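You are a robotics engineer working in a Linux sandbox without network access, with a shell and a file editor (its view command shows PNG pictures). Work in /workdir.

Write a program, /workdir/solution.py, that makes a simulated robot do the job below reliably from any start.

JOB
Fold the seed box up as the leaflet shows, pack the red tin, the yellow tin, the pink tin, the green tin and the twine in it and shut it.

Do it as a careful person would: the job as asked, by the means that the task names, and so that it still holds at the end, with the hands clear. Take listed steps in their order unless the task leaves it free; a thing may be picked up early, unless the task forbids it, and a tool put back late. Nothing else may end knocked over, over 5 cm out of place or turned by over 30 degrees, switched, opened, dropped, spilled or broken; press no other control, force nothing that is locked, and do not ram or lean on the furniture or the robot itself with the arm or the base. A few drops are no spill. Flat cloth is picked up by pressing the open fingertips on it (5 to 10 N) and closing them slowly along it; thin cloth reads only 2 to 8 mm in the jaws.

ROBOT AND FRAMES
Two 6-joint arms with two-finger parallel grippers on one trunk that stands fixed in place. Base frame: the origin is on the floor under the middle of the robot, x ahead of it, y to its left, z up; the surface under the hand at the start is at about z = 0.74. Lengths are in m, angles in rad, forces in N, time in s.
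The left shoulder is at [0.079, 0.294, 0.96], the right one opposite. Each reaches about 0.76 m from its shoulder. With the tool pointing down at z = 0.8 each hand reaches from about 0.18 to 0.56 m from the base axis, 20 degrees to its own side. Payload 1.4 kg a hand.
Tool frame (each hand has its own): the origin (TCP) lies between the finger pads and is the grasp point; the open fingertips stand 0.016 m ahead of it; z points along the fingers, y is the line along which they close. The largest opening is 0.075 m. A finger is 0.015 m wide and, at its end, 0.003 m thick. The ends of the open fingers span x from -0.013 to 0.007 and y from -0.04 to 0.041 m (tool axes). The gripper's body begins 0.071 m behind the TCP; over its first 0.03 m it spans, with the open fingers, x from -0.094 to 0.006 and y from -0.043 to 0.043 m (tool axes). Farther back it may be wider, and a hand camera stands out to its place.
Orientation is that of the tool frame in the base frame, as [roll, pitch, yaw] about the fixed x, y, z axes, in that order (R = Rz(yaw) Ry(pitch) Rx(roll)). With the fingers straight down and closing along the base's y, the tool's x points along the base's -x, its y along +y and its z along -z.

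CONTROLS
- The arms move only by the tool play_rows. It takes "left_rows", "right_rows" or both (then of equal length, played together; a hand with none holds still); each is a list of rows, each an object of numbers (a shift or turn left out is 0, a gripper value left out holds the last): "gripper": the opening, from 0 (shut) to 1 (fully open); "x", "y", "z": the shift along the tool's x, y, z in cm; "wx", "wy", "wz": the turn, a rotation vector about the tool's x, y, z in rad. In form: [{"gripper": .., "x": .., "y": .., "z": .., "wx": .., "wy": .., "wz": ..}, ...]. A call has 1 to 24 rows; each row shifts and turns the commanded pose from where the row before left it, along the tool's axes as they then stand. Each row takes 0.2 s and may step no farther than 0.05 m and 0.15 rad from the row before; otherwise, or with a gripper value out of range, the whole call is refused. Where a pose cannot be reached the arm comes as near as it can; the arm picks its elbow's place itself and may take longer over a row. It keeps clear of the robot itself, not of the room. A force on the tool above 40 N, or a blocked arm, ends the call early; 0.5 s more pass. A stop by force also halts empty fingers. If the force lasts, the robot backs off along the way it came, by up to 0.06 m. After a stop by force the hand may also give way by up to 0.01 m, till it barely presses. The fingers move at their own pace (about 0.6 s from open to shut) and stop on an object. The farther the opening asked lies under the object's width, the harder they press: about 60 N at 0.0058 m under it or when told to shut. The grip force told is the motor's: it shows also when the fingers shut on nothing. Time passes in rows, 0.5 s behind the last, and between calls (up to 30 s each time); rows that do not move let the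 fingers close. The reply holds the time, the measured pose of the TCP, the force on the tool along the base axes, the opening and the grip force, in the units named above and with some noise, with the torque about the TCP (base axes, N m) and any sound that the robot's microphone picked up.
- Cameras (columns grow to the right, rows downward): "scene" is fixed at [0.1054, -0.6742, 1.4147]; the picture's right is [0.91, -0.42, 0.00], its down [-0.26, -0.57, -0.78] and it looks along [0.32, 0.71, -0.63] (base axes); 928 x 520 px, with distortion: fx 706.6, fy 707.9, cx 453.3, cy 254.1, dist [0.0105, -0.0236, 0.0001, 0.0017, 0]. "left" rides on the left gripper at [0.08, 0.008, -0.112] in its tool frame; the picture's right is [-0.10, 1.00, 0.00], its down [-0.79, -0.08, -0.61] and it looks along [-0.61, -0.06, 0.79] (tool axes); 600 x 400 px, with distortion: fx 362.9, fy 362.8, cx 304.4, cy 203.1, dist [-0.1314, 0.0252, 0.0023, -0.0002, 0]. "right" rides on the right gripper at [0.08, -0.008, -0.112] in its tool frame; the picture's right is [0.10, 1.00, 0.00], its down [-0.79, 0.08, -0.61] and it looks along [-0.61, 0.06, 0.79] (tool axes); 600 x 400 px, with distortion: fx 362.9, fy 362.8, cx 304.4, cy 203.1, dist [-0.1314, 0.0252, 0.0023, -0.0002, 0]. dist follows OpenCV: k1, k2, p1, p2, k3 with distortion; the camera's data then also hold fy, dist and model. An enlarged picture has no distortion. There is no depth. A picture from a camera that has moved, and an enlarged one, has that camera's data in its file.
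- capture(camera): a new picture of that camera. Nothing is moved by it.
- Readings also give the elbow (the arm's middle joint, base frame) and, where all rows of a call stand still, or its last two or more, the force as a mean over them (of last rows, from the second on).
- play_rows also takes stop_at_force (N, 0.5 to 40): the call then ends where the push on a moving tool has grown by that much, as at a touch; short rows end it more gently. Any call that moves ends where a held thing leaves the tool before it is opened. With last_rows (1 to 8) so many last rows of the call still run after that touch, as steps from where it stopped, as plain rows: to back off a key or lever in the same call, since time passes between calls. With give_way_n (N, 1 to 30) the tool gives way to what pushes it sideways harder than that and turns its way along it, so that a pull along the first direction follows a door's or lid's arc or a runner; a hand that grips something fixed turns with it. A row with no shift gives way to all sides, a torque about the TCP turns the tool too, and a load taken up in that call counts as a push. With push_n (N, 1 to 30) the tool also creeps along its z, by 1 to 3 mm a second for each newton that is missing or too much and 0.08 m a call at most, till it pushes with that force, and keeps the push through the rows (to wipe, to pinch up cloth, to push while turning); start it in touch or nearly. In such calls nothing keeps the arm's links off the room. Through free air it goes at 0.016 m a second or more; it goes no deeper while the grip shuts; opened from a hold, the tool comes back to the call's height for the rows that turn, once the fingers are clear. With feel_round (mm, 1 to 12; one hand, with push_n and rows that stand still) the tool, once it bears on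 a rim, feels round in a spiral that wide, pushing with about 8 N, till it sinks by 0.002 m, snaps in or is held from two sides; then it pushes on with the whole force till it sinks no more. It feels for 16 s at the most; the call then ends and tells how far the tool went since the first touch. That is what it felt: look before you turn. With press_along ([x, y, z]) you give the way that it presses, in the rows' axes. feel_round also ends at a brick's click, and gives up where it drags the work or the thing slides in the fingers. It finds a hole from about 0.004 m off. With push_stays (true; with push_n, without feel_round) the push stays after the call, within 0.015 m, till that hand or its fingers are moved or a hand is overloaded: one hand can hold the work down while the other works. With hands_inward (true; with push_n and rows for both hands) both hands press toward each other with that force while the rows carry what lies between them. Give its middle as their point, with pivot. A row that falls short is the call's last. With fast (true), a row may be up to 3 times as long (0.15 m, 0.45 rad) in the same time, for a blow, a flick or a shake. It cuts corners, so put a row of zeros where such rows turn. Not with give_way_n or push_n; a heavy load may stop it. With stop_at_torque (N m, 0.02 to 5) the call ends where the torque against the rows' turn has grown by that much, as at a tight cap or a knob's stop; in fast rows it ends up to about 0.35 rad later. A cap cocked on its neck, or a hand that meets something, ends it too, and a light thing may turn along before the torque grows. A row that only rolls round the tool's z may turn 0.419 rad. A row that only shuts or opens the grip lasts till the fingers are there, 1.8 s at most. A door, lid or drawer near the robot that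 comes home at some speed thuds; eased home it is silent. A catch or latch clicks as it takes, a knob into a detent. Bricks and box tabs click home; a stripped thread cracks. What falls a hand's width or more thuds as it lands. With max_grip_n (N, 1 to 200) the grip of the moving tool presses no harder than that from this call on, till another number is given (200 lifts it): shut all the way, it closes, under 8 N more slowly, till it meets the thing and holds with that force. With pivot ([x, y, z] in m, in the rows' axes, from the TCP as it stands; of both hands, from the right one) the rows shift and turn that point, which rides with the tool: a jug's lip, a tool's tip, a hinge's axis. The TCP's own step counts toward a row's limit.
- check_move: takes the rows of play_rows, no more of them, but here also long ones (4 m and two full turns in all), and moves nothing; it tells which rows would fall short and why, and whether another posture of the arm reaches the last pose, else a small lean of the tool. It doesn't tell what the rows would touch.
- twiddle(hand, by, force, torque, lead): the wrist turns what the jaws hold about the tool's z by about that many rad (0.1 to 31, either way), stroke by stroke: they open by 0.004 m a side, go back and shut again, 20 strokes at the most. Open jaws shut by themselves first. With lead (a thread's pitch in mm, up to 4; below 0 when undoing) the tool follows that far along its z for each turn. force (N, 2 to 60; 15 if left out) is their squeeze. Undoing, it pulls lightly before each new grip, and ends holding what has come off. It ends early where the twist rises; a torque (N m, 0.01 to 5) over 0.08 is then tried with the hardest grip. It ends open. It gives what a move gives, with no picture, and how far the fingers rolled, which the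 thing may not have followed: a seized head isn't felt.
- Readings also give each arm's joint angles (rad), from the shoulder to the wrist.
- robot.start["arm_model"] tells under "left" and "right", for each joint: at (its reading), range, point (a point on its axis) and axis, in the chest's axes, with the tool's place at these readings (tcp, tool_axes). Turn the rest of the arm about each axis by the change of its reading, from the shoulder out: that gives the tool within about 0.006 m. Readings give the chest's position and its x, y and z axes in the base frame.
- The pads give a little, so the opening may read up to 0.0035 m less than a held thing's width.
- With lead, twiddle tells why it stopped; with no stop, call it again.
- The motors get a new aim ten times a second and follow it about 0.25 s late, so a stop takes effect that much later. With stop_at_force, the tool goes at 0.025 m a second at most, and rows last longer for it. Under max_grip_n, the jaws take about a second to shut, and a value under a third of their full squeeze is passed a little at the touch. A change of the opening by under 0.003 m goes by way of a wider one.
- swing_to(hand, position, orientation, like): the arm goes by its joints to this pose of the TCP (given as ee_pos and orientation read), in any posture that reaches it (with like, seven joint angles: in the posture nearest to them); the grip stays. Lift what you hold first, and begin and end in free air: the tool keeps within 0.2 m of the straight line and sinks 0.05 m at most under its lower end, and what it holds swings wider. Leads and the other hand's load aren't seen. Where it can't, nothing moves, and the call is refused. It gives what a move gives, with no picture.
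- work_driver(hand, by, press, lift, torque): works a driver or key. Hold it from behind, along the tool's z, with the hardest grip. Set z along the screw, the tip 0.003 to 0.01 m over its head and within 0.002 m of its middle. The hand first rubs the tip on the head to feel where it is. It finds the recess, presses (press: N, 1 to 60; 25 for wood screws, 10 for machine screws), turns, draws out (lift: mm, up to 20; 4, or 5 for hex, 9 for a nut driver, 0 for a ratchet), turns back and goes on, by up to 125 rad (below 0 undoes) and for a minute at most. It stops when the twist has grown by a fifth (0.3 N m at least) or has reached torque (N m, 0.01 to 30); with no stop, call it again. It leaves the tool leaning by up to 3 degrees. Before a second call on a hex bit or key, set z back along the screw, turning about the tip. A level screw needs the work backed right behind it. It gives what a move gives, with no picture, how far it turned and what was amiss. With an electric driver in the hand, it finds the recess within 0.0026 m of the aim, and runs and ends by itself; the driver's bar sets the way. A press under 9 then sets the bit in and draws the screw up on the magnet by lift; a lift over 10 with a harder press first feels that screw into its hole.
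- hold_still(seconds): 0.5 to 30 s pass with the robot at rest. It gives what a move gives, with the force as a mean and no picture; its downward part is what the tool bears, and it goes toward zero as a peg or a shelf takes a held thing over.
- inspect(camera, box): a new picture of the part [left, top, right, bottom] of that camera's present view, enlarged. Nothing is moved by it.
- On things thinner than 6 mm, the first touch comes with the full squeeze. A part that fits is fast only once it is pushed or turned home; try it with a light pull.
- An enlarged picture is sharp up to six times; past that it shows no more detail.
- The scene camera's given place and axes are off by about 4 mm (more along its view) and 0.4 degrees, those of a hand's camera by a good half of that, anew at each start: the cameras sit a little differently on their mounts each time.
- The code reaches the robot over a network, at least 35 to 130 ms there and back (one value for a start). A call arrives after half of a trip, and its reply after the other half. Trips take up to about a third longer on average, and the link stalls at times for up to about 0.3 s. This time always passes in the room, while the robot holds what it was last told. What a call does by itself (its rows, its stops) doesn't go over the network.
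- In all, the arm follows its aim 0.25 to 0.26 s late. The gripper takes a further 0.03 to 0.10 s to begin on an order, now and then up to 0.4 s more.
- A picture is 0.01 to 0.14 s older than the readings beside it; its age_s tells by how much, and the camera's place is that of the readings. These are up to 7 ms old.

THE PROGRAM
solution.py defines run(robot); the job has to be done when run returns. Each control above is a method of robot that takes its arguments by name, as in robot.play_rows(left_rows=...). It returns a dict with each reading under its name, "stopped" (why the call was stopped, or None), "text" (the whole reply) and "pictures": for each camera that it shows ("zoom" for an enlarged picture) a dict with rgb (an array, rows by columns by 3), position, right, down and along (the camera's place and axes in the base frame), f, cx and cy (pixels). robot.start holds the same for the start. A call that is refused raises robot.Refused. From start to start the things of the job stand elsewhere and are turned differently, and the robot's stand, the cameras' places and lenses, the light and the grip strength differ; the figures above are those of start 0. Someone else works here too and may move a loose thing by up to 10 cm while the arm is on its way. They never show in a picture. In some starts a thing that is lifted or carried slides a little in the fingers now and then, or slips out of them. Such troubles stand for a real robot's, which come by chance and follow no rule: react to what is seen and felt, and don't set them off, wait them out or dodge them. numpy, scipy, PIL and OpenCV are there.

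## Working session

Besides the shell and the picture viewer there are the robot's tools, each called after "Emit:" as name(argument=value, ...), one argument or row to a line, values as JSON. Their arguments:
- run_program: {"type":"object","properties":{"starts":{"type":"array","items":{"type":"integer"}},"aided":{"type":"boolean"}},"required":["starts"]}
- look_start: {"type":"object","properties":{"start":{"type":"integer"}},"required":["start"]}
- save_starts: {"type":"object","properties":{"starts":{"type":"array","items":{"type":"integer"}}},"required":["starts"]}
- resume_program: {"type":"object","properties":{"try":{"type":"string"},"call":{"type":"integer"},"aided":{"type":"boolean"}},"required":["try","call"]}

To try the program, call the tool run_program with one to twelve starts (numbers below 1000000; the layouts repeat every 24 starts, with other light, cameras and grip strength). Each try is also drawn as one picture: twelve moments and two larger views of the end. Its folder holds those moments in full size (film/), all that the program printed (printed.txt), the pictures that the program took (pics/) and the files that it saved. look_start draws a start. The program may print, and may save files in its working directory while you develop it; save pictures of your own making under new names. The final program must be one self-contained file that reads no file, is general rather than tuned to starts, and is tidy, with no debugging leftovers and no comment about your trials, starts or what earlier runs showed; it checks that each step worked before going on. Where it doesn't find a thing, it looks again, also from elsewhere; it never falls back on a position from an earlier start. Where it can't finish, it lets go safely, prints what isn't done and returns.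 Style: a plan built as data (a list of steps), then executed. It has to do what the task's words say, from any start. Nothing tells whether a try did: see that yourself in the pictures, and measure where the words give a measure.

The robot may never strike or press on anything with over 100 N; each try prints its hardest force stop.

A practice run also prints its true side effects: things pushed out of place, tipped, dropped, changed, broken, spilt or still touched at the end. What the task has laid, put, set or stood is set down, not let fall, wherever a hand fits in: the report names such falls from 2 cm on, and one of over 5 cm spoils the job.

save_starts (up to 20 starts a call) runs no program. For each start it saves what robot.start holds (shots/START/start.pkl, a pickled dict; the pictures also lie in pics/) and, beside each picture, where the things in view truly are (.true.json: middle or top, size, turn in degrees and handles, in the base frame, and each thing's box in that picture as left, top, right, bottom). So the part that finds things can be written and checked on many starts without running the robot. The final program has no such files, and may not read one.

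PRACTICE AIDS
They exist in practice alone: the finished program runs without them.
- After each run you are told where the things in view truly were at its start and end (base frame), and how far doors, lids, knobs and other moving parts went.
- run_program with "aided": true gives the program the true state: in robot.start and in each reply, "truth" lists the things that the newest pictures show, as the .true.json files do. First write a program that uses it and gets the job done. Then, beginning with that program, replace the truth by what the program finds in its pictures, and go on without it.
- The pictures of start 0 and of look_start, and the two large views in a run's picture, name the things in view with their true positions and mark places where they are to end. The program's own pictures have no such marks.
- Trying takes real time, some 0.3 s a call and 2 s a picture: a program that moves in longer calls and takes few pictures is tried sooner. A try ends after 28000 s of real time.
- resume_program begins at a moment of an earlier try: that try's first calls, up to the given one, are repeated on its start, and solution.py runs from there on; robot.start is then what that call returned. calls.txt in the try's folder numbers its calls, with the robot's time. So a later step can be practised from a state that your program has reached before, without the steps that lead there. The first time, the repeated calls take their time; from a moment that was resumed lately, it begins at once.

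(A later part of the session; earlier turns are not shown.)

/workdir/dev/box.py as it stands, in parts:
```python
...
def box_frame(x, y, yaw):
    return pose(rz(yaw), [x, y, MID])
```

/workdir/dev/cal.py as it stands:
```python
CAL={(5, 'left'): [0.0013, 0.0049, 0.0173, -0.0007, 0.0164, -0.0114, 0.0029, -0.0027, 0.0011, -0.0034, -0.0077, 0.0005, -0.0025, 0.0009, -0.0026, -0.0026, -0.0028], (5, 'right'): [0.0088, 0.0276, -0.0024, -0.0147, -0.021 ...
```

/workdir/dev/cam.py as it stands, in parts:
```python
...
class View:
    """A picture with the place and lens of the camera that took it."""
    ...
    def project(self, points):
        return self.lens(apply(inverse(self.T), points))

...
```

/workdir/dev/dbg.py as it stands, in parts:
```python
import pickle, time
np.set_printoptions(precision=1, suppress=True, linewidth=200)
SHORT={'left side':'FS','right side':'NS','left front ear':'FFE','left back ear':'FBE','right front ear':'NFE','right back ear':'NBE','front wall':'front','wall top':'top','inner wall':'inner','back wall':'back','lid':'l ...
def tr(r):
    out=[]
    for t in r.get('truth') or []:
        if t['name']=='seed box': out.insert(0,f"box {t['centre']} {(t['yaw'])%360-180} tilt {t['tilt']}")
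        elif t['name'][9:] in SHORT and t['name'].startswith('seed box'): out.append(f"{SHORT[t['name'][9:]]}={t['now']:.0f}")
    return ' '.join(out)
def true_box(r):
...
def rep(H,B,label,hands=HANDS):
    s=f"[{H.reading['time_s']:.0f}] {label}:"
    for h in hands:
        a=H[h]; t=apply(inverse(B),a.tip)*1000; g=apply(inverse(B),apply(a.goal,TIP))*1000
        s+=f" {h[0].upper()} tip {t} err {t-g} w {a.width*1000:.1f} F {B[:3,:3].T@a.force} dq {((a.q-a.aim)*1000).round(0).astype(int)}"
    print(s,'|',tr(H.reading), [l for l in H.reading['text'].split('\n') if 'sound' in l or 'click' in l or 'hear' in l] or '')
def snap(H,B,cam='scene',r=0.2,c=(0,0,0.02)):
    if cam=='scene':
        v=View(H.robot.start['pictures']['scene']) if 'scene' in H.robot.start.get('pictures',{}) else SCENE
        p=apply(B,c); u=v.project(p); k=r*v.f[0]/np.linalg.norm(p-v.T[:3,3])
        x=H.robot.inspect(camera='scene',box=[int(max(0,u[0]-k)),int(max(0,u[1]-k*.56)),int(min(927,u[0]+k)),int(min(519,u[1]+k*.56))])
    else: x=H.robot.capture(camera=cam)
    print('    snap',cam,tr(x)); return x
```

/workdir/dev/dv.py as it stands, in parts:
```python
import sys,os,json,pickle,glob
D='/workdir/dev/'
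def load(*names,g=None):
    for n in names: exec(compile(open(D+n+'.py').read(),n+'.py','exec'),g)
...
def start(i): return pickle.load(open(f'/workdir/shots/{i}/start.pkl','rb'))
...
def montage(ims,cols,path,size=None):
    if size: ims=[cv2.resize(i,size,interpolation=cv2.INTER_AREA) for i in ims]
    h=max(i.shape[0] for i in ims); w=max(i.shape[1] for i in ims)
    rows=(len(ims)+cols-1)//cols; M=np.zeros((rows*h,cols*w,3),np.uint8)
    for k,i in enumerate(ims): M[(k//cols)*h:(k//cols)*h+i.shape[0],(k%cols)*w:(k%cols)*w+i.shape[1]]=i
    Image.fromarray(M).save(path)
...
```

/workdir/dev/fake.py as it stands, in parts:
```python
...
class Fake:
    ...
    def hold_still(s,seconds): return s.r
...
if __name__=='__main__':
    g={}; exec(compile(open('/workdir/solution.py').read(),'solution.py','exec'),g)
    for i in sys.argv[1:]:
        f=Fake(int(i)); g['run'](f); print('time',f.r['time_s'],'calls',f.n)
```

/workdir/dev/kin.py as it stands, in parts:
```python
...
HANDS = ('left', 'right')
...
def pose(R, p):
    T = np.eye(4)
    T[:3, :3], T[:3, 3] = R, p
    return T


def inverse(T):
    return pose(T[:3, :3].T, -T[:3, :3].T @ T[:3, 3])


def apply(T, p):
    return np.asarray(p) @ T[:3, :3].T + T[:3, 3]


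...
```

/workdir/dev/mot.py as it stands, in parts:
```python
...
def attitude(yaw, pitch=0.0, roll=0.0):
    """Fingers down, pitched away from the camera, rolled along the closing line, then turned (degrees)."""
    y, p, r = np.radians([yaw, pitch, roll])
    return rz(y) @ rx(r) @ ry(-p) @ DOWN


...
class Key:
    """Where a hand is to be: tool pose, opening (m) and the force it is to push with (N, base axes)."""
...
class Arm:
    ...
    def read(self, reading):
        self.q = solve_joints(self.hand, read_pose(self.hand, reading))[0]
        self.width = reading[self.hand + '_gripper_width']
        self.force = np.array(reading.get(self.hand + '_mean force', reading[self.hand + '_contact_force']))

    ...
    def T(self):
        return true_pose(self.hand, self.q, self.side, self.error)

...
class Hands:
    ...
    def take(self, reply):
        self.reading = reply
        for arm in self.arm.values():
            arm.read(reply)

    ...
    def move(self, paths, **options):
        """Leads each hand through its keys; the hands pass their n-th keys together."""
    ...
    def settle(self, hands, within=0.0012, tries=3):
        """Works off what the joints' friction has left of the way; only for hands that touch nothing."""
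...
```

Emit:
run_program(
  starts=[5,10],
  aided=true,
)

```text
start 5: the program ran to its end; ended at 45 s after 38 calls; force stops 0; side effects: none; picture: runs/005_start5/film.png
truly, at the start (base frame, m): seed box middle [0.358, 0.067, 0.741], turned 172.0 degrees; red tin middle [0.574, -0.141, 0.755], turned 143.0 degrees; seed box inside top [0.357, 0.065, 0.743], turned 172.0 degrees; yellow tin middle [0.582, -0.076, 0.755], turned 160.0 degrees; pink tin middle [0.59, -0.01, 0.755], turned 177.0 degrees; green tin middle [0.598, 0.055, 0.755], turned -166.0 degrees; twine middle [0.606, 0.121, 0.756], turned 83.0 degrees; seed box front wall middle [0.371, 0.168, 0.741], turned to -0.0 degrees (shut 90.0, open 0.0); seed box wall top middle [0.375, 0.197, 0.741], turned to -0.0 degrees (shut 90.0, open 0.0); seed box inner wall middle [0.379, 0.225, 0.741], turned to -0.0 degrees (shut 90.0, open 0.0); seed box right front ear middle [0.25, 0.185, 0.741], turned to -0.0 degrees (shut 90.0, open 0.0); red sock middle [0.314, -0.519, 0.767]; seed box left front ear middle [0.492, 0.153, 0.741], turned to -0.0 degrees (shut 90.0, open 0.0); seed box right side middle [0.237, 0.083, 0.741], turned to 0.0 degrees (shut 90.0, open 0.0); dark wooden tray middle [0.378, -0.515, 0.76], turned -90.0 degrees; seed box left side middle [0.479, 0.051, 0.741], turned to 0.0 degrees (shut 90.0, open 0.0)
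truly, at the end (base frame, m): seed box middle [0.358, 0.067, 0.741], turned 172.0 degrees; red tin middle [0.574, -0.141, 0.755], turned 143.0 degrees; seed box inside top [0.357, 0.065, 0.743], turned 172.0 degrees; yellow tin middle [0.582, -0.076, 0.755], turned 160.0 degrees; pink tin middle [0.59, -0.01, 0.755], turned 177.0 degrees; green tin middle [0.598, 0.055, 0.755], turned -166.0 degrees; twine middle [0.606, 0.121, 0.756], turned 83.0 degrees; seed box front wall middle [0.371, 0.168, 0.741], turned to -0.0 degrees (shut 90.0, open 0.0); seed box wall top middle [0.375, 0.197, 0.741], turned to -0.0 degrees (shut 90.0, open 0.0); seed box inner wall middle [0.379, 0.225, 0.741], turned to -0.0 degrees (shut 90.0, open 0.0); seed box lid middle [0.331, -0.13, 0.741], turned to 0.0 degrees (shut 90.0, open 0.0); seed box right front ear middle [0.25, 0.185, 0.741], turned to -0.0 degrees (shut 90.0, open 0.0); seed box left lid wing middle [0.441, -0.148, 0.741], turned to 0.0 degrees (shut 90.0, open 0.0); seed box back wall middle [0.344, -0.034, 0.741], turned to -0.0 degrees (shut 90.0, open 0.0); seed box lid flap middle [0.319, -0.222, 0.741], turned to 0.0 degrees (shut 90.0, open 0.0); seed box left front ear middle [0.492, 0.153, 0.741], turned to -0.0 degrees (shut 90.0, open 0.0)
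truly, parts that move: seed box front wall turns from 90 (shut) to 0 (open) degrees: -0 at the start, -0 to -0 on the way, -0 at the end; seed box wall top turns from 90 (shut) to 0 (open) degrees: -0 at the start, -0 to -0 on the way, -0 at the end; seed box inner wall turns from 90 (shut) to 0 (open) degrees: -0 at the start, -0 to -0 on the way, -0 at the end; seed box right front ear turns from 90 (shut) to 0 (open) degrees: -0 at the start, -0 to -0 on the way, -0 at the end; seed box left front ear turns from 90 (shut) to 0 (open) degrees: -0 at the start, -0 to -0 on the way, -0 at the end; seed box right side turns from 90 (shut) to 0 (open) degrees: 0 at the start, 0 to 0 on the way, 0 at the end; seed box left side turns from 90 (shut) to 0 (open) degrees: 0 at the start, 0 to 0 on the way, 0 at the end; seed box lid turns from 90 (shut) to 0 (open) degrees: 0 at the start, 0 to 0 on the way, 0 at the end

start 10: the program ran to its end; ended at 52 s after 42 calls; force stops 0; side effects: swap box is still touched; picture: runs/005_start10/film.png
truly, at the start (base frame, m): seed box middle [0.392, 0.126, 0.741], turned 161.0 degrees; red tin middle [0.635, 0.097, 0.755], turned -31.0 degrees; seed box inside top [0.391, 0.125, 0.743], turned 161.0 degrees; yellow tin middle [0.634, 0.031, 0.755], turned -14.0 degrees; pink tin middle [0.633, -0.035, 0.755], turned 3.0 degrees; green tin middle [0.633, -0.101, 0.755], turned 20.0 degrees; twine middle [0.632, -0.167, 0.756], turned -91.0 degrees; seed box lid flap middle [0.296, -0.149, 0.741], turned to 0.0 degrees (shut 90.0, open 0.0); seed box right side middle [0.277, 0.167, 0.741], turned to 0.0 degrees (shut 90.0, open 0.0); seed box lid middle [0.326, -0.062, 0.741], turned to 0.0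 degrees (shut 90.0, open 0.0); seed box right front ear middle [0.311, 0.263, 0.741], turned to -0.0 degrees (shut 90.0, open 0.0); seed box front wall middle [0.426, 0.223, 0.741], turned to -0.0 degrees (shut 90.0, open 0.0); seed box wall top middle [0.435, 0.25, 0.741], turned to -0.0 degrees (shut 90.0, open 0.0); seed box inner wall middle [0.445, 0.277, 0.741], turned to -0.0 degrees (shut 90.0, open 0.0); hand towel middle [0.39, -0.267, 0.76]; seed box left lid wing middle [0.43, -0.102, 0.741], turned to 0.0 degrees (shut 90.0, open 0.0)
truly, at the end (base frame, m): seed box middle [0.392, 0.127, 0.741], turned 161.0 degrees; red tin middle [0.635, 0.097, 0.755], turned -31.0 degrees; seed box inside top [0.392, 0.126, 0.743], turned 161.0 degrees; yellow tin middle [0.634, 0.031, 0.755], turned -14.0 degrees; pink tin middle [0.633, -0.035, 0.755], turned 3.0 degrees; green tin middle [0.633, -0.101, 0.755], turned 20.0 degrees; twine middle [0.632, -0.167, 0.756], turned -91.0 degrees; seed box back wall middle [0.359, 0.031, 0.741], turned to 0.1 degrees (shut 90.0, open 0.0); seed box left front ear middle [0.541, 0.184, 0.742], turned to -0.0 degrees (shut 90.0, open 0.0); seed box left side middle [0.508, 0.087, 0.742], turned to 0.7 degrees (shut 90.0, open 0.0); seed box right back ear middle [0.244, 0.071, 0.742], turned to 0.3 degrees (shut 90.0, open 0.0); seed box right side middle [0.277, 0.167, 0.742], turned to 0.1 degrees (shut 90.0, open 0.0); seed box lid middle [0.327, -0.061, 0.742], turned to -0.1 degrees (shut 90.0, open 0.0); seed box right lid wing middle [0.221, -0.028, 0.742], turned to 0.0 degrees (shut 90.0, open 0.0); seed box left back ear middle [0.474, -0.009, 0.742], turned to 0.2 degrees (shut 90.0, open 0.0); seed box front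 wall middle [0.425, 0.224, 0.742], turned to -0.0 degrees (shut 90.0, open 0.0)
truly, parts that move: seed box lid flap turns from 90 (shut) to 0 (open) degrees: 0 at the start, 0 to 0 on the way, 0 at the end; seed box right side turns from 90 (shut) to 0 (open) degrees: 0 at the start, 0 to 0.1 on the way, 0.1 at the end; seed box lid turns from 90 (shut) to 0 (open) degrees: 0 at the start, -0.1 to 0 on the way, -0.1 at the end; seed box right front ear turns from 90 (shut) to 0 (open) degrees: -0 at the start, -0 to -0 on the way, -0 at the end; seed box front wall turns from 90 (shut) to 0 (open) degrees: -0 at the start, -0 to -0 on the way, -0 at the end; seed box wall top turns from 90 (shut) to 0 (open) degrees: -0 at the start, -0 to -0 on the way, -0 at the end; seed box inner wall turns from 90 (shut) to 0 (open) degrees: -0 at the start, -0 to -0 on the way, -0 at the end; seed box left lid wing turns from 90 (shut) to 0 (open) degrees: 0 at the start, 0 to 0 on the way, 0 at the end
0 
[31] a75: L tip [108.7  55.8  39.2] err [-2.6  0.8  1.4] w 0.0 F [3.  0.5 0.1] dq [  0 -11  14  -4   3   3] | box [0.392, 0.127, 0.741] -19.0 tilt 0 back=0 FFE=0 FS=1 NBE=0 NS=0 front=-0 lid=-0 top=-0 NW=0 
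[32] a90: L tip [103.5  57.7  45.7] err [2.5 2.7 5.7] w 0.0 F [ 2.7 -0.   0.2] dq [  4 -12   5 -11   6   0] | box [0.392, 0.127, 0.741] -19.0 tilt 0 back=0 FFE=0 FS=1 NBE=0 NS=0 front=-0 lid=-0 top=-0 NW=0 
    snap scene box [0.392, 0.127, 0.741] -19.0 tilt 0 back=0 FFE=0 FS=1 NBE=0 NS=0 front=-0 lid=-0 top=-0 NW=0
[33] released: L tip [167.2  56.   42.2] err [2.2 1.  2.2] w 0.0 F [-4.3  1.3  0. ] dq [  1 -11  18 -26   3  -3] | box [0.392, 0.127, 0.741] -19.0 tilt 0 back=0 FFE=0 FS=1 NBE=0 NS=0 lid=-0 NW=0 FBE=0 
    snap scene box [0.392, 0.127, 0.741] -19.0 tilt 0 back=0 FFE=0 FS=1 NBE=0 NS=0 lid=-0 NW=0 FBE=0
[39] 5s: L tip [166.9  56.   41.9] err [1.9 1.  1.9] w 0.0 F [-2.7 -0.2  0.3] dq [  3 -12  18 -24  -3   2] | box [0.392, 0.127, 0.741] -19.0 tilt 0 back=0 FFE=-0 FS=1 NBE=0 NS=0 lid=-0 NW=0 FBE=0 
[41] a45: L tip [127.1  57.2  24.5] err [0.5 2.2 0.8] w 0.0 F [ 3.6  0.4 -0.2] dq [ 5 -1 -1  1 -1  5] | box [0.392, 0.127, 0.741] -19.0 tilt 0 back=0 FFE=-0 FS=1 NBE=0 NS=0 lid=-0 front=-0 top=-0 NW=0 
[42] a90: L tip [100.1  54.6  39.2] err [-0.9 -0.4  1.2] w 0.0 F [ 1.5 -0.5  0. ] dq [-3 -6  8 -5  5  1] | box [0.392, 0.127, 0.741] -19.0 tilt 0 back=0 FFE=-0 FS=1 NBE=0 front=-0 NS=0 lid=-0 top=-0 NW=0 
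[43] a110: L tip [94.8 57.  46.9] err [7.  2.  9.6] w 0.0 F [ 4.3 -0.1 -1.5] dq [  4 -16   0 -20   7   0] | box [0.392, 0.127, 0.741] -19.0 tilt 0 back=0 FFE=-0 FS=1 NBE=0 front=-0 NS=0 lid=-0 top=-0 inner=-0 
[44] a130: L tip [90.1 60.2 48.2] err [14.6  5.2 16.2] w 0.0 F [6.5 0.9 0.1] dq [ 12 -19  -2 -51  12  -1] | box [0.392, 0.127, 0.741] -19.0 tilt 0 back=0 FFE=-0 FS=1 NBE=0 front=-0 NS=0 top=-0 lid=-0 inner=-0 
    snap scene box [0.392, 0.127, 0.741] -19.0 tilt 0 back=0 FFE=-0 FS=1 NBE=0 front=-0 NS=0 top=-0 lid=-0 inner=-0
[46] released: L tip [142.6  55.   61.7] err [2.6 0.  1.7] w 0.0 F [-4.3 -0.5  0.3] dq [ -1  -7  11 -21   4   0] | box [0.392, 0.127, 0.741] -19.0 tilt 0 back=0 FFE=-0 FS=1 NBE=0 NS=0 lid=-0 NW=0 FBE=0 front=-0 
    snap scene box [0.392, 0.127, 0.741] -19.0 tilt 0 back=0 FFE=-0 FS=1 NBE=0 NS=0 lid=-0 NW=0 FBE=0 front=-0
[52] 5s: L tip [142.5  55.3  61.7] err [2.5 0.3 1.7] w 0.0 F [-3.   0.1  0.3] dq [  1  -7  11 -20   1   5] | box [0.392, 0.127, 0.741] -19.0 tilt 0 back=0 FFE=-0 FS=1 NBE=0 NS=0 lid=-0 NW=0 FBE=0 front=-0
```

```bash
cd /workdir; cat runs/005_start5/printed.txt; cat runs/005_start10/printed.txt | cut -c1-330; cat > dev/mon.py <<'E'
import sys; sys.path.insert(0,'/workdir/dev')
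from dv import *
run=sys.argv[1]; pat=sys.argv[2] if len(sys.argv)>2 else ''; a=int(sys.argv[3]) if len(sys.argv)>3 else 0; b=int(sys.argv[4]) if len(sys.argv)>4 else 99; cols=int(sys.argv[5]) if len(sys.argv)>5 else 3
fs=[f for f in sorted(glob.glob(f'/workdir/runs/{run}/pics/*.png')) if pat in os.path.basename(f) and not os.path.basename(f).startswith('000')][a:b]
ims=[]; W=1500//cols
for f in fs:
    im=np.array(Image.open(f).convert('RGB')); im=cv2.resize(im,(W,int(W*im.shape[0]/im.shape[1])),interpolation=cv2.INTER_AREA); cv2.putText(im,os.path.basename(f)[:-4],(3,14),0,0.5,(255,0,0),1); ims.append(im)
montage(ims,cols,'/tmp/a.png'); print(len(fs))
E
python3 dev/mon.py 005_start10
```

```text
[4] over: L tip [117.8  40.7 117.9] err [-2.2  0.7 -2.1] w 69.8 F [-2.   0.7  0. ] dq [ 0  1  6  1  1 -3] R tip [-31.1 -71.   60.6] err [-1.1 -3.   0.6] w 0.0 F [1.  0.5 0.8] dq [ 2 -7  7  6 -4  0] | box [0.392, 0.126, 0.741] -19.0 tilt 0 back=-0 NBE=0 FS=0 NS=0 lid=0 FFE=-0 NW=0 FBE=0 front=-0 
[5] low: L tip [117.7  39.6  19.3] err [-2.3 -0.4 -0.7] w 69.8 F [-3.1  0.6  0.8] dq [-2 -4 10 -3  1 -1] R tip [-30.7 -70.9   8.8] err [-0.7 -2.9  0.8] w 0.0 F [0.6 0.4 1.3] dq [ 0 -7  7  7 -1 -2] | box [0.392, 0.126, 0.741] -19.0 tilt 0 back=-0 FS=0 FFE=-0 NBE=0 NS=0 lid=0 front=-0 FBE=0 NW=0 
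[6] settle: L tip [119.5  40.5  21.5] err [-0.5  0.5  1.5] w 69.8 F [-2.5  0.3  0. ] dq [ 1 -3 -2  7  1  0] R tip [-29.8 -70.7   8.1] err [ 0.2 -2.7  0.1] w 0.0 F [-0.8 -0.5  0.3] dq [-2 -6  9  0  2 -3] | box [0.392, 0.126, 0.741] -19.0 tilt 0 back=-0 FS=0 FFE=-0 NBE=0 NS=0 lid=0 front=-0 FBE=0 NW=0 
[6] settle: L tip [122.8  39.5  21.2] err [ 2.8 -0.5  1.2] w 69.8 F [0.2 0.2 0.3] dq [  0  -1   0 -10   0  -2] R tip [-30.1 -67.9   9.3] err [-0.1  0.1  1.3] w 0.0 F [ 0.1 -3.   0. ] dq [ 0 -4  1  2  2 -2] | box [0.392, 0.126, 0.741] -19.0 tilt 0 back=-0 FS=0 FFE=-0 NBE=0 NS=0 lid=0 front=-0 FBE=0 NW=0 
[7] settle: L tip [120.6  40.3  21. ] err [0.6 0.3 1. ] w 69.8 F [-0.7  0.2  1.3] dq [ 1 -2  0 -1  0  0] R tip [-30.2 -67.1   8.6] err [-0.2  0.9  0.6] w 0.0 F [-1.2 -2.6  1.2] dq [ 1 -1 -1 -2  0  1] | box [0.392, 0.126, 0.741] -19.0 tilt 0 back=-0 FS=0 FFE=-0 NBE=0 NS=0 lid=0 front=-0 FBE=0 NW=0 
[9] hold: L tip [120.5  40.4  20.9] err [0.5 0.4 0.9] w 69.8 F [-0.  -0.5  0.1] dq [ 1 -2  1 -2  0  0] R tip [-31.7 -68.2   3.6] err [-1.7 -0.2  2.1] w 0.0 F [-1.  -2.8 10.3] dq [ 2 -5 -3 12  3  4] | box [0.392, 0.127, 0.741] -19.0 tilt 0 back=0 FS=0 FFE=-0 NBE=0 NS=0 lid=-0 front=-0 FBE=0 NW=0 
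    snap scene box [0.392, 0.127, 0.741] -19.0 tilt 0 back=0 FS=0 FFE=-0 NBE=0 NS=0 lid=-0 front=-0 FBE=0 NW=0
[11] press: L tip [66.9 58.7 -0.5] err [-3.1 -1.3 -2. ] w 0.0 F [ 1.9 -0.1  9.2] dq [  1   2   0  10 -10   1] | box [0.392, 0.127, 0.741] -19.0 tilt 0 back=0 FFE=0 FS=0 front=0 NBE=0 top=-0 NS=0 inner=-0 lid=-0 
[12] lat (2, 0, -8): L tip [67.3 57.9 -0.2] err [-2.7 -2.1 -1.7] w 0.0 F [-2.2 -0.1  8.8] dq [-2  2 -1 10 -8  0] | box [0.392, 0.127, 0.741] -19.0 tilt 0 back=0 FFE=0 FS=0 front=0 NBE=0 top=-0 NS=0 inner=-0 lid=-0 
[13] lat (4, 0, -8): L tip [67.9 57.6  0.1] err [-2.1 -2.4 -1.4] w 0.0 F [-5.2 -0.   9.1] dq [-3  1  1  5 -8  1] | box [0.392, 0.127, 0.741] -19.0 tilt 0 back=0 FFE=0 FS=0 front=0 NBE=0 top=-0 NS=0 inner=-0 lid=-0 
[14] lat (0, 0, -8): L tip [66.5 58.6 -0.5] err [-3.5 -1.4 -2. ] w 0.0 F [-0.7 -0.4  7.3] dq [-1  3 -1 13 -8  0] | box [0.392, 0.127, 0.741] -19.0 tilt 0 back=0 FFE=0 FS=0 front=0 NBE=0 top=-0 NS=0 inner=-0 lid=-0 
[15] lat (0, 2, -8): L tip [66.2 60.1 -0.5] err [-3.8  0.1 -2. ] w 0.0 F [ 1.2 -1.9  7.3] dq [ 1  3 -2 16 -3 -1] | box [0.392, 0.127, 0.741] -19.0 tilt 0 back=0 FFE=0 FS=0 front=0 NBE=0 top=-0 NS=0 inner=-0 lid=-0 
[17] lat (0, 4, -8): L tip [66.  61.3 -0.4] err [-4.   1.3 -1.9] w 0.0 F [ 0.  -3.5  7.2] dq [ 3  4 -4 19 -1  0] | box [0.392, 0.127, 0.741] -19.0 tilt 0 back=0 FFE=0 FS=0 front=0 NBE=0 top=-0 NS=0 inner=-0 lid=-0 
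[18] lat (0, 0, -8): L tip [66.7 59.1 -1. ] err [-3.3 -0.9 -2.5] w 0.0 F [-1.3 -1.2  9.9] dq [ 1  4 -1 11 -9  1] | box [0.392, 0.127, 0.741] -19.0 tilt 0 back=0 FFE=0 FS=0 front=0 NBE=0 top=-0 NS=0 inner=-0 lid=-0 
[22] out: L tip [156.9  55.2   1.2] err [-1.1  0.2 -4.8] w 0.0 F [ 3.5 -0.7 -1.3] dq [ 0  8  4 -9 -1  1] | box [0.392, 0.127, 0.741] -19.0 tilt 0 back=0 FFE=0 FS=0 NBE=0 NS=0 lid=-0 NW=0 FBE=0 front=0 
[23] table: L tip [156.2  55.2  -0.9] err [-1.8  0.2  0.6] w 0.0 F [-0.3 -1.2  2.1] dq [ 0 -5  6  3  0  1] | box [0.392, 0.127, 0.741] -19.0 tilt 0 back=0 FFE=0 FS=0 NBE=0 NS=0 lid=-0 NW=0 FBE=0 front=-0 
    snap left box [0.392, 0.127, 0.741] -19.0 tilt 0 back=0 FFE=0 FS=0 NBE=0 NS=0 lid=-0 NW=0 FBE=0 front=-0
[24] edge: L tip [148.7  55.   -1.1] err [-2.3 -0.   0.4] w 0.0 F [ 0.  -0.6  2.4] dq [ 0 -5  6  4  0  0] | box [0.392, 0.127, 0.741] -19.0 tilt 0 back=0 FFE=0 FS=0 NBE=0 NS=0 lid=-0 NW=0 front=-0 FBE=0 
[25] a10: L tip [147.1  55.6   2.4] err [-3.4  0.6 -3.6] w 0.0 F [ 4.6 -0.5 -1. ] dq [ 1  3  8 -1 -2  0] | box [0.392, 0.127, 0.742] -19.0 tilt 0 back=0 FFE=0 FS=2 NBE=0 NS=0 lid=-0 NW=0 front=-0 FBE=0 
[26] a20: L tip [139.3  56.4   9.9] err [-9.1  1.4 -4.9] w 0.0 F [ 3.1 -0.8 -0.8] dq [ 1 -2 17 13 -1  0] | box [0.392, 0.127, 0.741] -19.0 tilt 0 back=0 FFE=0 FS=1 NBE=0 NS=0 lid=-0 front=-0 NW=0 FBE=0 
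    snap scene box [0.392, 0.127, 0.741] -19.0 tilt 0 back=0 FFE=0 FS=1 NBE=0 NS=0 lid=-0 front=-0 NW=0 FBE=0
[28] a55: L tip [123.6  56.7  32.8] err [-0.1  1.7  1.8] w 0.0 F [ 4.2  0.1 -0.5] dq [ 4 -7  6 -5 -1  1] | box [0.392, 0.127, 0.741] -19.0 tilt 0 back=0 FFE=0 FS=1 NBE=0 NS=0 lid=-0 front=-0 top=-0 NW=0 
[29] a45: L tip [131.6  55.9  29.9] err [2.8 0.9 3.8] w 0.0 F [-3.   0.8  1.5] dq [  1 -10  13 -25   4   1] | box [0.392, 0.127, 0.741] -19.0 tilt 0 back=0 FFE=0 FS=1 NBE=0 NS=0 lid=-0 front=-0 NW=0 top=-0 
[30] a60: L tip [118.6  56.7  32.6] err [-2.2  1.7 -0.5] w 0.0 F [ 2.7  0.2 -1.1] dq [ 2 -3  7  1  2  2] | box [0.392, 0.127, 0.741] -19.0 tilt 0 back=0 FFE=0 FS=1 NBE=0 NS=0 lid=-0 front=-0 top=-0 NW=0 
[31] a75: L tip [108.7  55.8  39.2] err [-2.6  0.8  1.4] w 0.0 F [3.  0.5 0.1] dq [  0 -11  14  -4   3   3] | box [0.392, 0.127, 0.741] -19.0 tilt 0 back=0 FFE=0 FS=1 NBE=0 NS=0 front=-0 lid=-0 top=-0 NW=0 
[32] a90: L tip [103.5  57.7  45.7] err [2.5 2.7 5.7] w 0.0 F [ 2.7 -0.   0.2] dq [  4 -12   5 -11   6   0] | box [0.392, 0.127, 0.741] -19.0 tilt 0 back=0 FFE=0 FS=1 NBE=0 NS=0 front=-0 lid=-0 top=-0 NW=0 
    snap scene box [0.392, 0.127, 0.741] -19.0 tilt 0 back=0 FFE=0 FS=1 NBE=0 NS=0 front=-0 lid=-0 top=-0 NW=0
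[33] released: L tip [167.2  56.   42.2] err [2.2 1.  2.2] w 0.0 F [-4.3  1.3  0. ] dq [  1 -11  18 -26   3  -3] | box [0.392, 0.127, 0.741] -19.0 tilt 0 back=0 FFE=0 FS=1 NBE=0 NS=0 lid=-0 NW=0 FBE=0 
    snap scene box [0.392, 0.127, 0.741] -19.0 tilt 0 back=0 FFE=0 FS=1 NBE=0 NS=0 lid=-0 NW=0 FBE=0
[39] 5s: L tip [166.9  56.   41.9] err [1.9 1.  1.9] w 0.0 F [-2.7 -0.2  0.3] dq [  3 -12  18 -24  -3   2] | box [0.392, 0.127, 0.741] -19.0 tilt 0 back=0 FFE=-0 FS=1 NBE=0 NS=0 lid=-0 NW=0 FBE=0 
[41] a45: L tip [127.1  57.2  24.5] err [0.5 2.2 0.8] w 0.0 F [ 3.6  0.4 -0.2] dq [ 5 -1 -1  1 -1  5] | box [0.392, 0.127, 0.741] -19.0 tilt 0 back=0 FFE=-0 FS=1 NBE=0 NS=0 lid=-0 front=-0 top=-0 NW=0 
[42] a90: L tip [100.1  54.6  39.2] err [-0.9 -0.4  1.2] w 0.0 F [ 1.5 -0.5  0. ] dq [-3 -6  8 -5  5  1] | box [0.392, 0.127, 0.741] -19.0 tilt 0 back=0 FFE=-0 FS=1 NBE=0 front=-0 NS=0 lid=-0 top=-0 NW=0 
[43] a110: L tip [94.8 57.  46.9] err [7.  2.  9.6] w 0.0 F [ 4.3 -0.1 -1.5] dq [  4 -16   0 -20   7   0] | box [0.392, 0.127, 0.741] -19.0 tilt 0 back=0 FFE=-0 FS=1 NBE=0 front=-0 NS=0 lid=-0 top=-0 inner=-0 
[44] a130: L tip [90.1 60.2 48.2] err [14.6  5.2 16.2] w 0.0 F [6.5 0.9 0.1] dq [ 12 -19  -2 -51  12  -1] | box [0.392, 0.127, 0.741] -19.0 tilt 0 back=0 FFE=-0 FS=1 NBE=0 front=-0 NS=0 top=-0 lid=-0 inner=-0 
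    snap scene box [0.392, 0.127, 0.741] -19.0 tilt 0 back=0 FFE=-0 FS=1 NBE=0 front=-0 NS=0 top=-0 lid=-0 inner=-0
[46] released: L tip [142.6  55.   61.7] err [2.6 0.  1.7] w 0.0 F [-4.3 -0.5  0.3] dq [ -1  -7  11 -21   4   0] | box [0.392, 0.127, 0.741] -19.0 tilt 0 back=0 FFE=-0 FS=1 NBE=0 NS=0 lid=-0 NW=0 FBE=0 front=-0 
    snap scene box [0.392, 0.127, 0.741] -19.0 tilt 0 back=0 FFE=-0 FS=1 NBE=0 NS=0 lid=-0 NW=0 FBE=0 front=-0
[52] 5s: L tip [142.5  55.3  61.7] err [2.5 0.3 1.7] w 0.0 F [-3.   0.1  0.3] dq [  1  -7  11 -20   1   5] | box [0.392, 0.127, 0.741] -19.0 tilt 0 back=0 FFE=-0 FS=1 NBE=0 NS=0 lid=-0 NW=0 FBE=0 front=-0 
7
```

View /tmp/a.png

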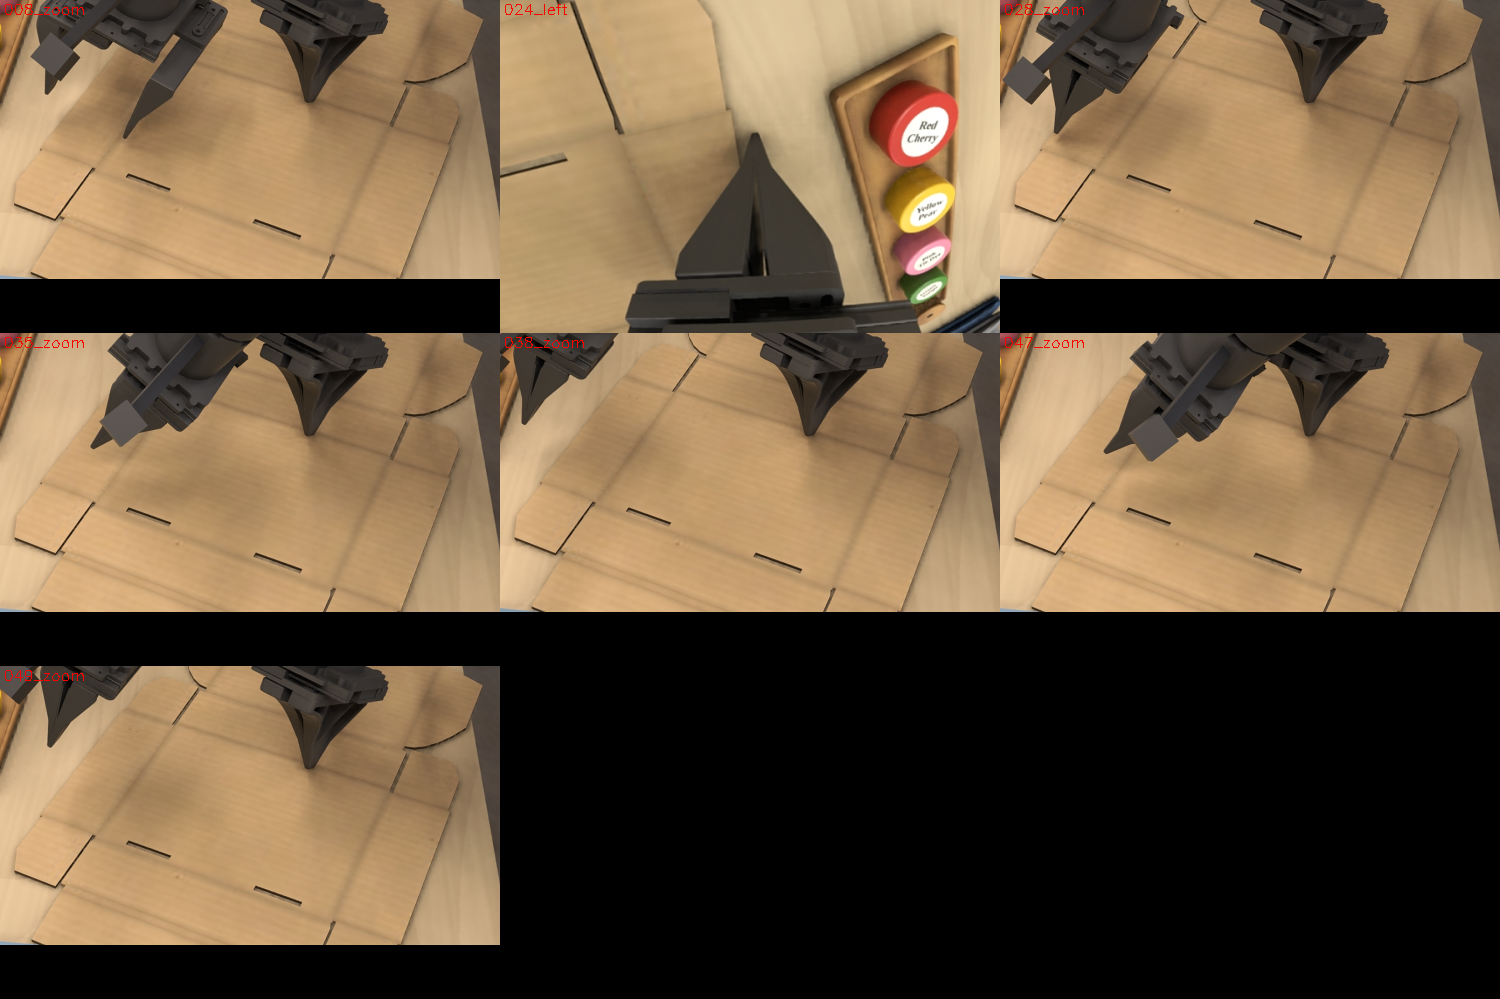

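```bash
cd /workdir; cat > /tmp/h.py <<'E'
import sys; sys.path.insert(0,'/workdir/dev')
from dv import *
L=pickle.load(open('runs/005_start5/log.pkl','rb'))
ims=[]
for k,ax in [(0,0),(1,0),(2,1),(3,1),(4,1),(5,1)]:
    e=L[k]; v=View(e['pic'],e['T'])
    # plane through tool origin: horizontal = x (ax 0) or y (ax 1), vertical = z
    res=0.0005; hs=np.arange(-0.13,0.13,res); zs=np.arange(-0.21,0.03,res)
    P=np.zeros((len(zs),len(hs),3)); P[...,2]=zs[:,None]; P[...,ax]=hs[None]
    if ax==0: P[...,1]=0.0 if k==0 else -0.0375*np.sign(-apply(inverse(e['L']),v.T[:3,3])[1])
    print(k,apply(inverse(e['L']),v.T[:3,3]))
    uv=v.project(apply(e['L'],P)).astype(np.float32); im=cv2.remap(v.rgb,uv[...,0],uv[...,1],cv2.INTER_CUBIC)
    im=(255*(im/255.)**0.6).astype(np.uint8)
    for x in np.arange(-0.12,0.13,0.02): im[::4,int((x+0.13)/res)]=(255,0,0) if abs(x)>1e-6 else (0,255,0)
    for z in np.arange(-0.2,0.03,0.02): im[int((z+0.21)/res),::4]=(255,0,0) if abs(z)>1e-6 else (0,255,0)
    ims.append(im)
montage(ims,3,'/tmp/a.png')
montage([e['pic']['rgb'] for e in L],4,'/tmp/b.png',(420,280))
E
python3 /tmp/h.py
```

```text
0 [-0.0062 -0.3965 -0.0951]
1 [-0.0058 -0.3958 -0.0941]
2 [-0.3966  0.0025 -0.0936]
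3 [-0.3971  0.0032 -0.0937]
4 [ 0.3892 -0.0757 -0.0927]
5 [ 0.3888 -0.0761 -0.0923]
```

View /tmp/b.png

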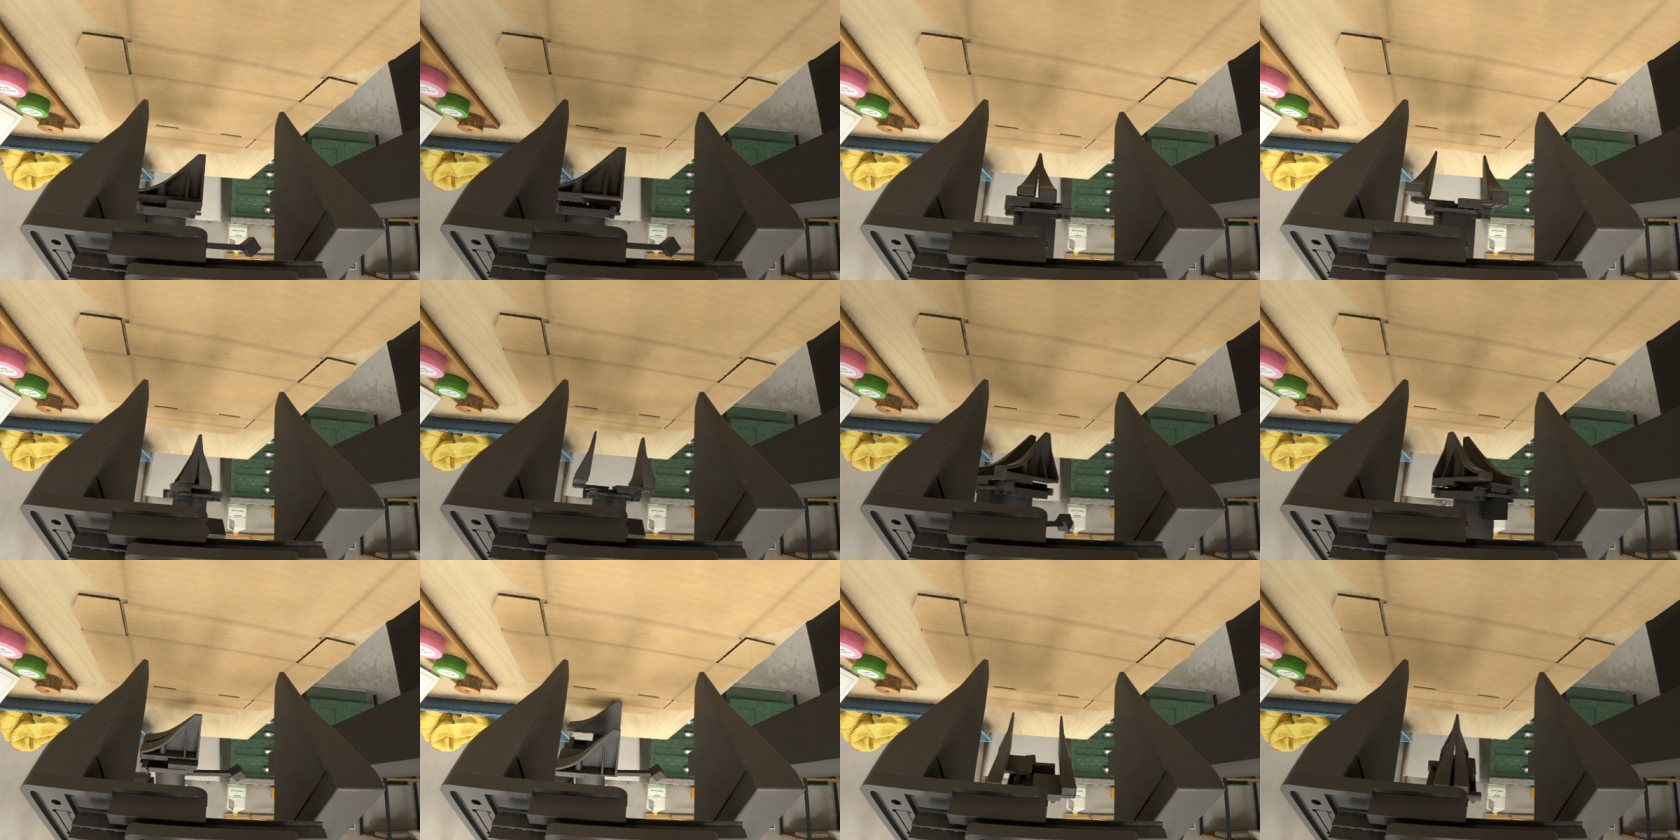

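View /tmp/a.png

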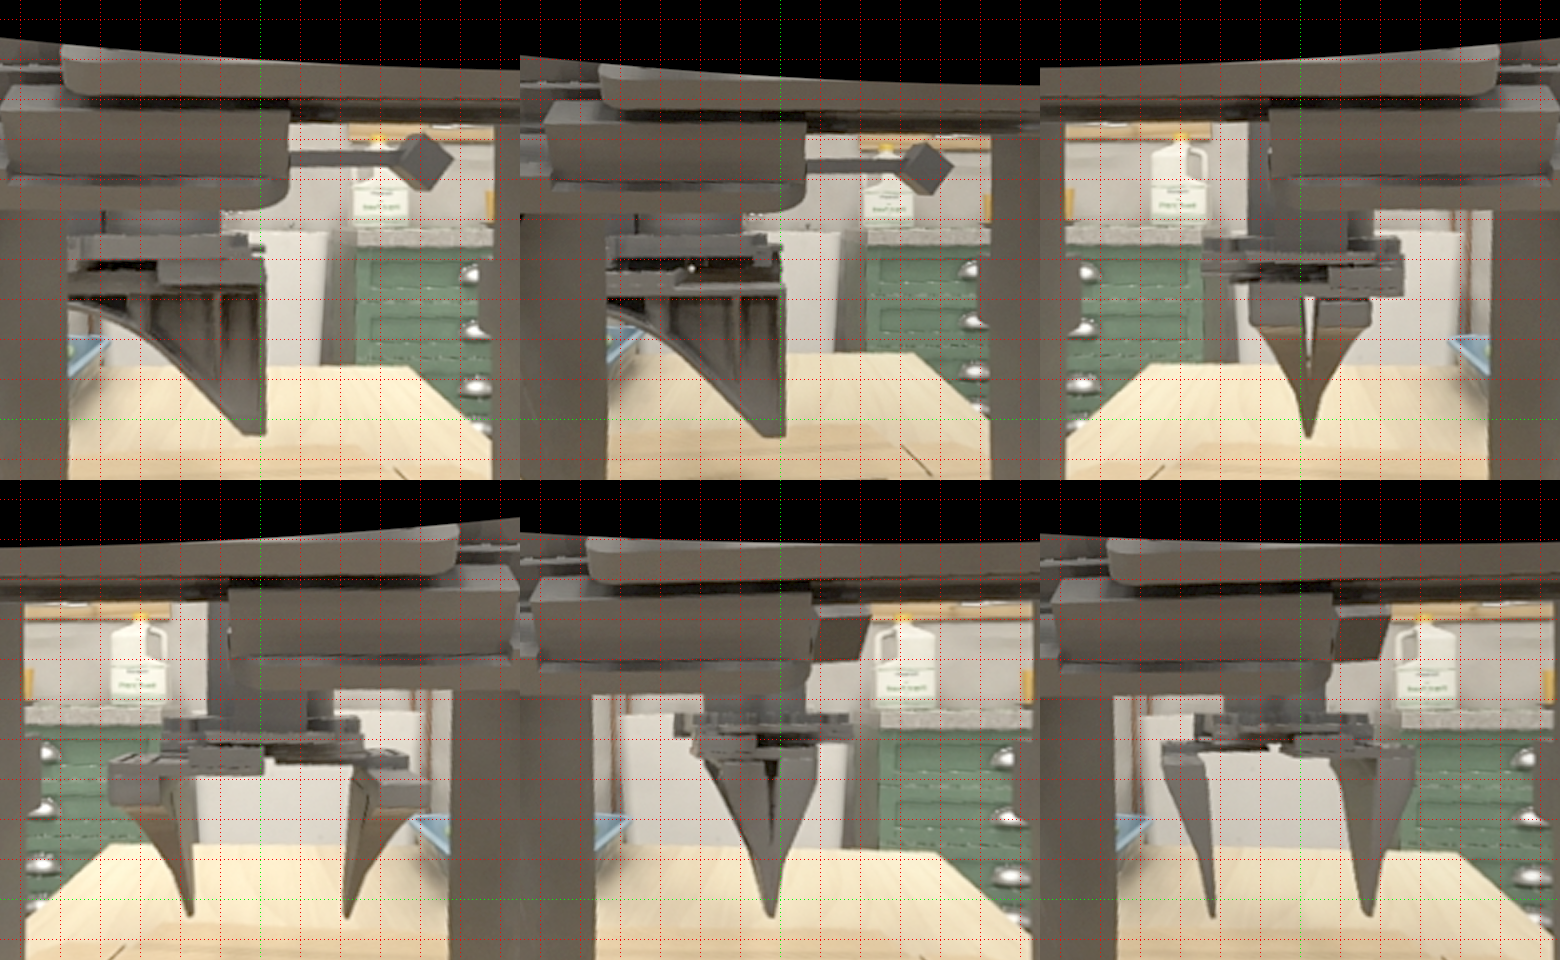

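```bash
cd /workdir/dev; python3 - <<'E'
s=open('dbg.py').read()
s=s.replace("import pickle, time\n","import pickle, time, builtins\n_LOG=open('log.txt','w')\ndef print(*a,**k): builtins.print(*a,file=_LOG,flush=True)\n")
s=s.replace(" dq {((a.q-a.aim)*1000).round(0).astype(int)}","")
s=s.replace("""    return ' '.join(out)""","""    return ' '.join(o for o in out if not o.endswith(('=0','=-0')))""")
s=s.replace("    print('    snap',cam,tr(x)); return x","    return x")
open('dbg.py','w').write(s)
s=open('fake.py').read()
s=s.replace("    g={}; exec(","    os.chdir('/tmp'); g={}; exec(").replace("print('time',f.r['time_s'],'calls',f.n)","print('time',f.r['time_s'],'calls',f.n); os.system('grep -a !! /tmp/log.txt | head -20')")
open('fake.py','w').write(s)
E
cat > e3.py <<'E'
def run(robot):
    H=Hands(robot); n=10 if robot.start['left_ee_pos'][1]>0.18 else 5
    for h in HANDS: H[h].error=np.array(CAL[n,h])
    B=box_frame(.392,.126,np.radians(-19.3)) if n==10 else box_frame(.3577,.0668,np.radians(-7.6))
    def K(u,v,w,yaw,pitch=0,roll=0,f=(0,0,0),pt=(0,0,16),**k):
        R=attitude(yaw,pitch,roll); return Key(B@pose(R,(np.array([u,v,w])-R@np.array(pt))/1000),push=B[:3,:3]@np.array(f,float),**k)
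    L=['left']; lean=-6 if n==10 else -15; pt=(0,30,16)
    def P(u,w,lean=lean,**k): return K(u,50,w,-90,0,lean,pt=pt,**k)
    H.move({'right':[K(20,-62,60,0,0,35,grip=0,by_joints=True),K(20,-62,8,0,0,35),K(20,-62,1.5,0,0,35,speed=0.03),K(20,-62,1.5,0,0,35,f=(0,0,-10),rest=1)],'left':[P(156,100,grip=0.06,by_joints=True),P(156,20),P(156,8,speed=.04)]}); H.settle(L); rep(H,B,'over')
    H.move({'left':[P(156,-1.5,speed=0.02,f=(0,0,-1.5),rest=1)]}); rep(H,B,'table',L)
    H.move({'left':[P(148,-1.5,speed=0.02,f=(-1,0,-1)),P(148,-1.5,f=(-4,0,0),rest=1)]}); rep(H,B,'edge',L); snap(H,B,'left')
    for a,f in [(4,4),(8,4),(13,3),(20,2),(30,1),(45,0)]:
        c,s=np.cos(np.radians(a)),np.sin(np.radians(a)); r=51.5
        H.move({'left':[P(96.5+r*c+1.5*s,r*s-1.5*c-a/5,speed=0.03,f=(-f,0,0))]}); rep(H,B,f'a{a}',L)
        if a in(20,): snap(H,B,'left')
    def arc(a,r=40):
        c,s=np.cos(np.radians(a)),np.sin(np.radians(a)); return P(96.5+r*c+1.5*s,r*s-1.5*c,lean=0 if a<100 else 0,speed=.05)
    H.move({'left':[arc(60),arc(75),arc(90)]}); rep(H,B,'90',L); snap(H,B,'left')
    for top in (120,150,None):
        H.move({'left':[P(150,35,0,speed=.05)]}); rep(H,B,'released',L); 
        H.take(robot.hold_still(seconds=4)); rep(H,B,'4s',L); snap(H,B)
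        if top:
            H.move({'left':[P(150,15,0,speed=.05)]+[arc(a) for a in range(45,top+1,15)]}); rep(H,B,f'to {top}',L); snap(H,B)
            if top==150: H.take(robot.hold_still(seconds=6)); rep(H,B,'held',L)
            H.move({'left':[arc(a) for a in range(top,89,-15)]}); rep(H,B,'back to 90',L)
E
./mk kin cam box mot dbg cal e3; python3 fake.py 10 5
```

```text
!! out of reach left -0.041 [-0.4  1.2 -1.1  1.6 -0.1  1.5]
!! out of reach left -0.041 [-0.4  1.2 -1.1  1.6 -0.1  1.5]
!! out of reach left -0.806 [-0.5  1.3 -1.4  1.8 -0.1  1.2]
!! out of reach left -0.461 [-0.5  1.5 -1.4  1.7 -0.1  1.2]
!! out of reach left -0.434 [-0.5  1.5 -1.4  1.7 -0.1  1.2]
!! out of reach left -0.434 [-0.5  1.5 -1.4  1.7 -0.1  1.2]
!! out of reach left -0.417 [-0.5  1.5 -1.4  1.6 -0.1  1.2]
!! out of reach left -0.239 [-0.5  1.5 -1.4  1.6 -0.1  1.2]
!! out of reach left -0.239 [-0.5  1.5 -1.4  1.6 -0.1  1.2]
!! out of reach left -0.243 [-0.5  1.5 -1.4  1.6 -0.1  1.2]
!! out of reach left -0.242 [-0.5  1.5 -1.4  1.7 -0.1  1.2]
!! out of reach left -0.233 [-0.5  1.5 -1.4  1.7 -0.1  1.2]
!! out of reach left -0.208 [-0.5  1.5 -1.4  1.7 -0.1  1.2]
!! out of reach left -0.146 [-0.5  1.5 -1.4  1.7 -0.1  1.2]
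!! out of reach left -0.014 [-0.5  1.3 -1.1  1.6 -0.1  1.2]
time 28.200000000000006 calls 17
time 32.20000000000001 calls 21
```

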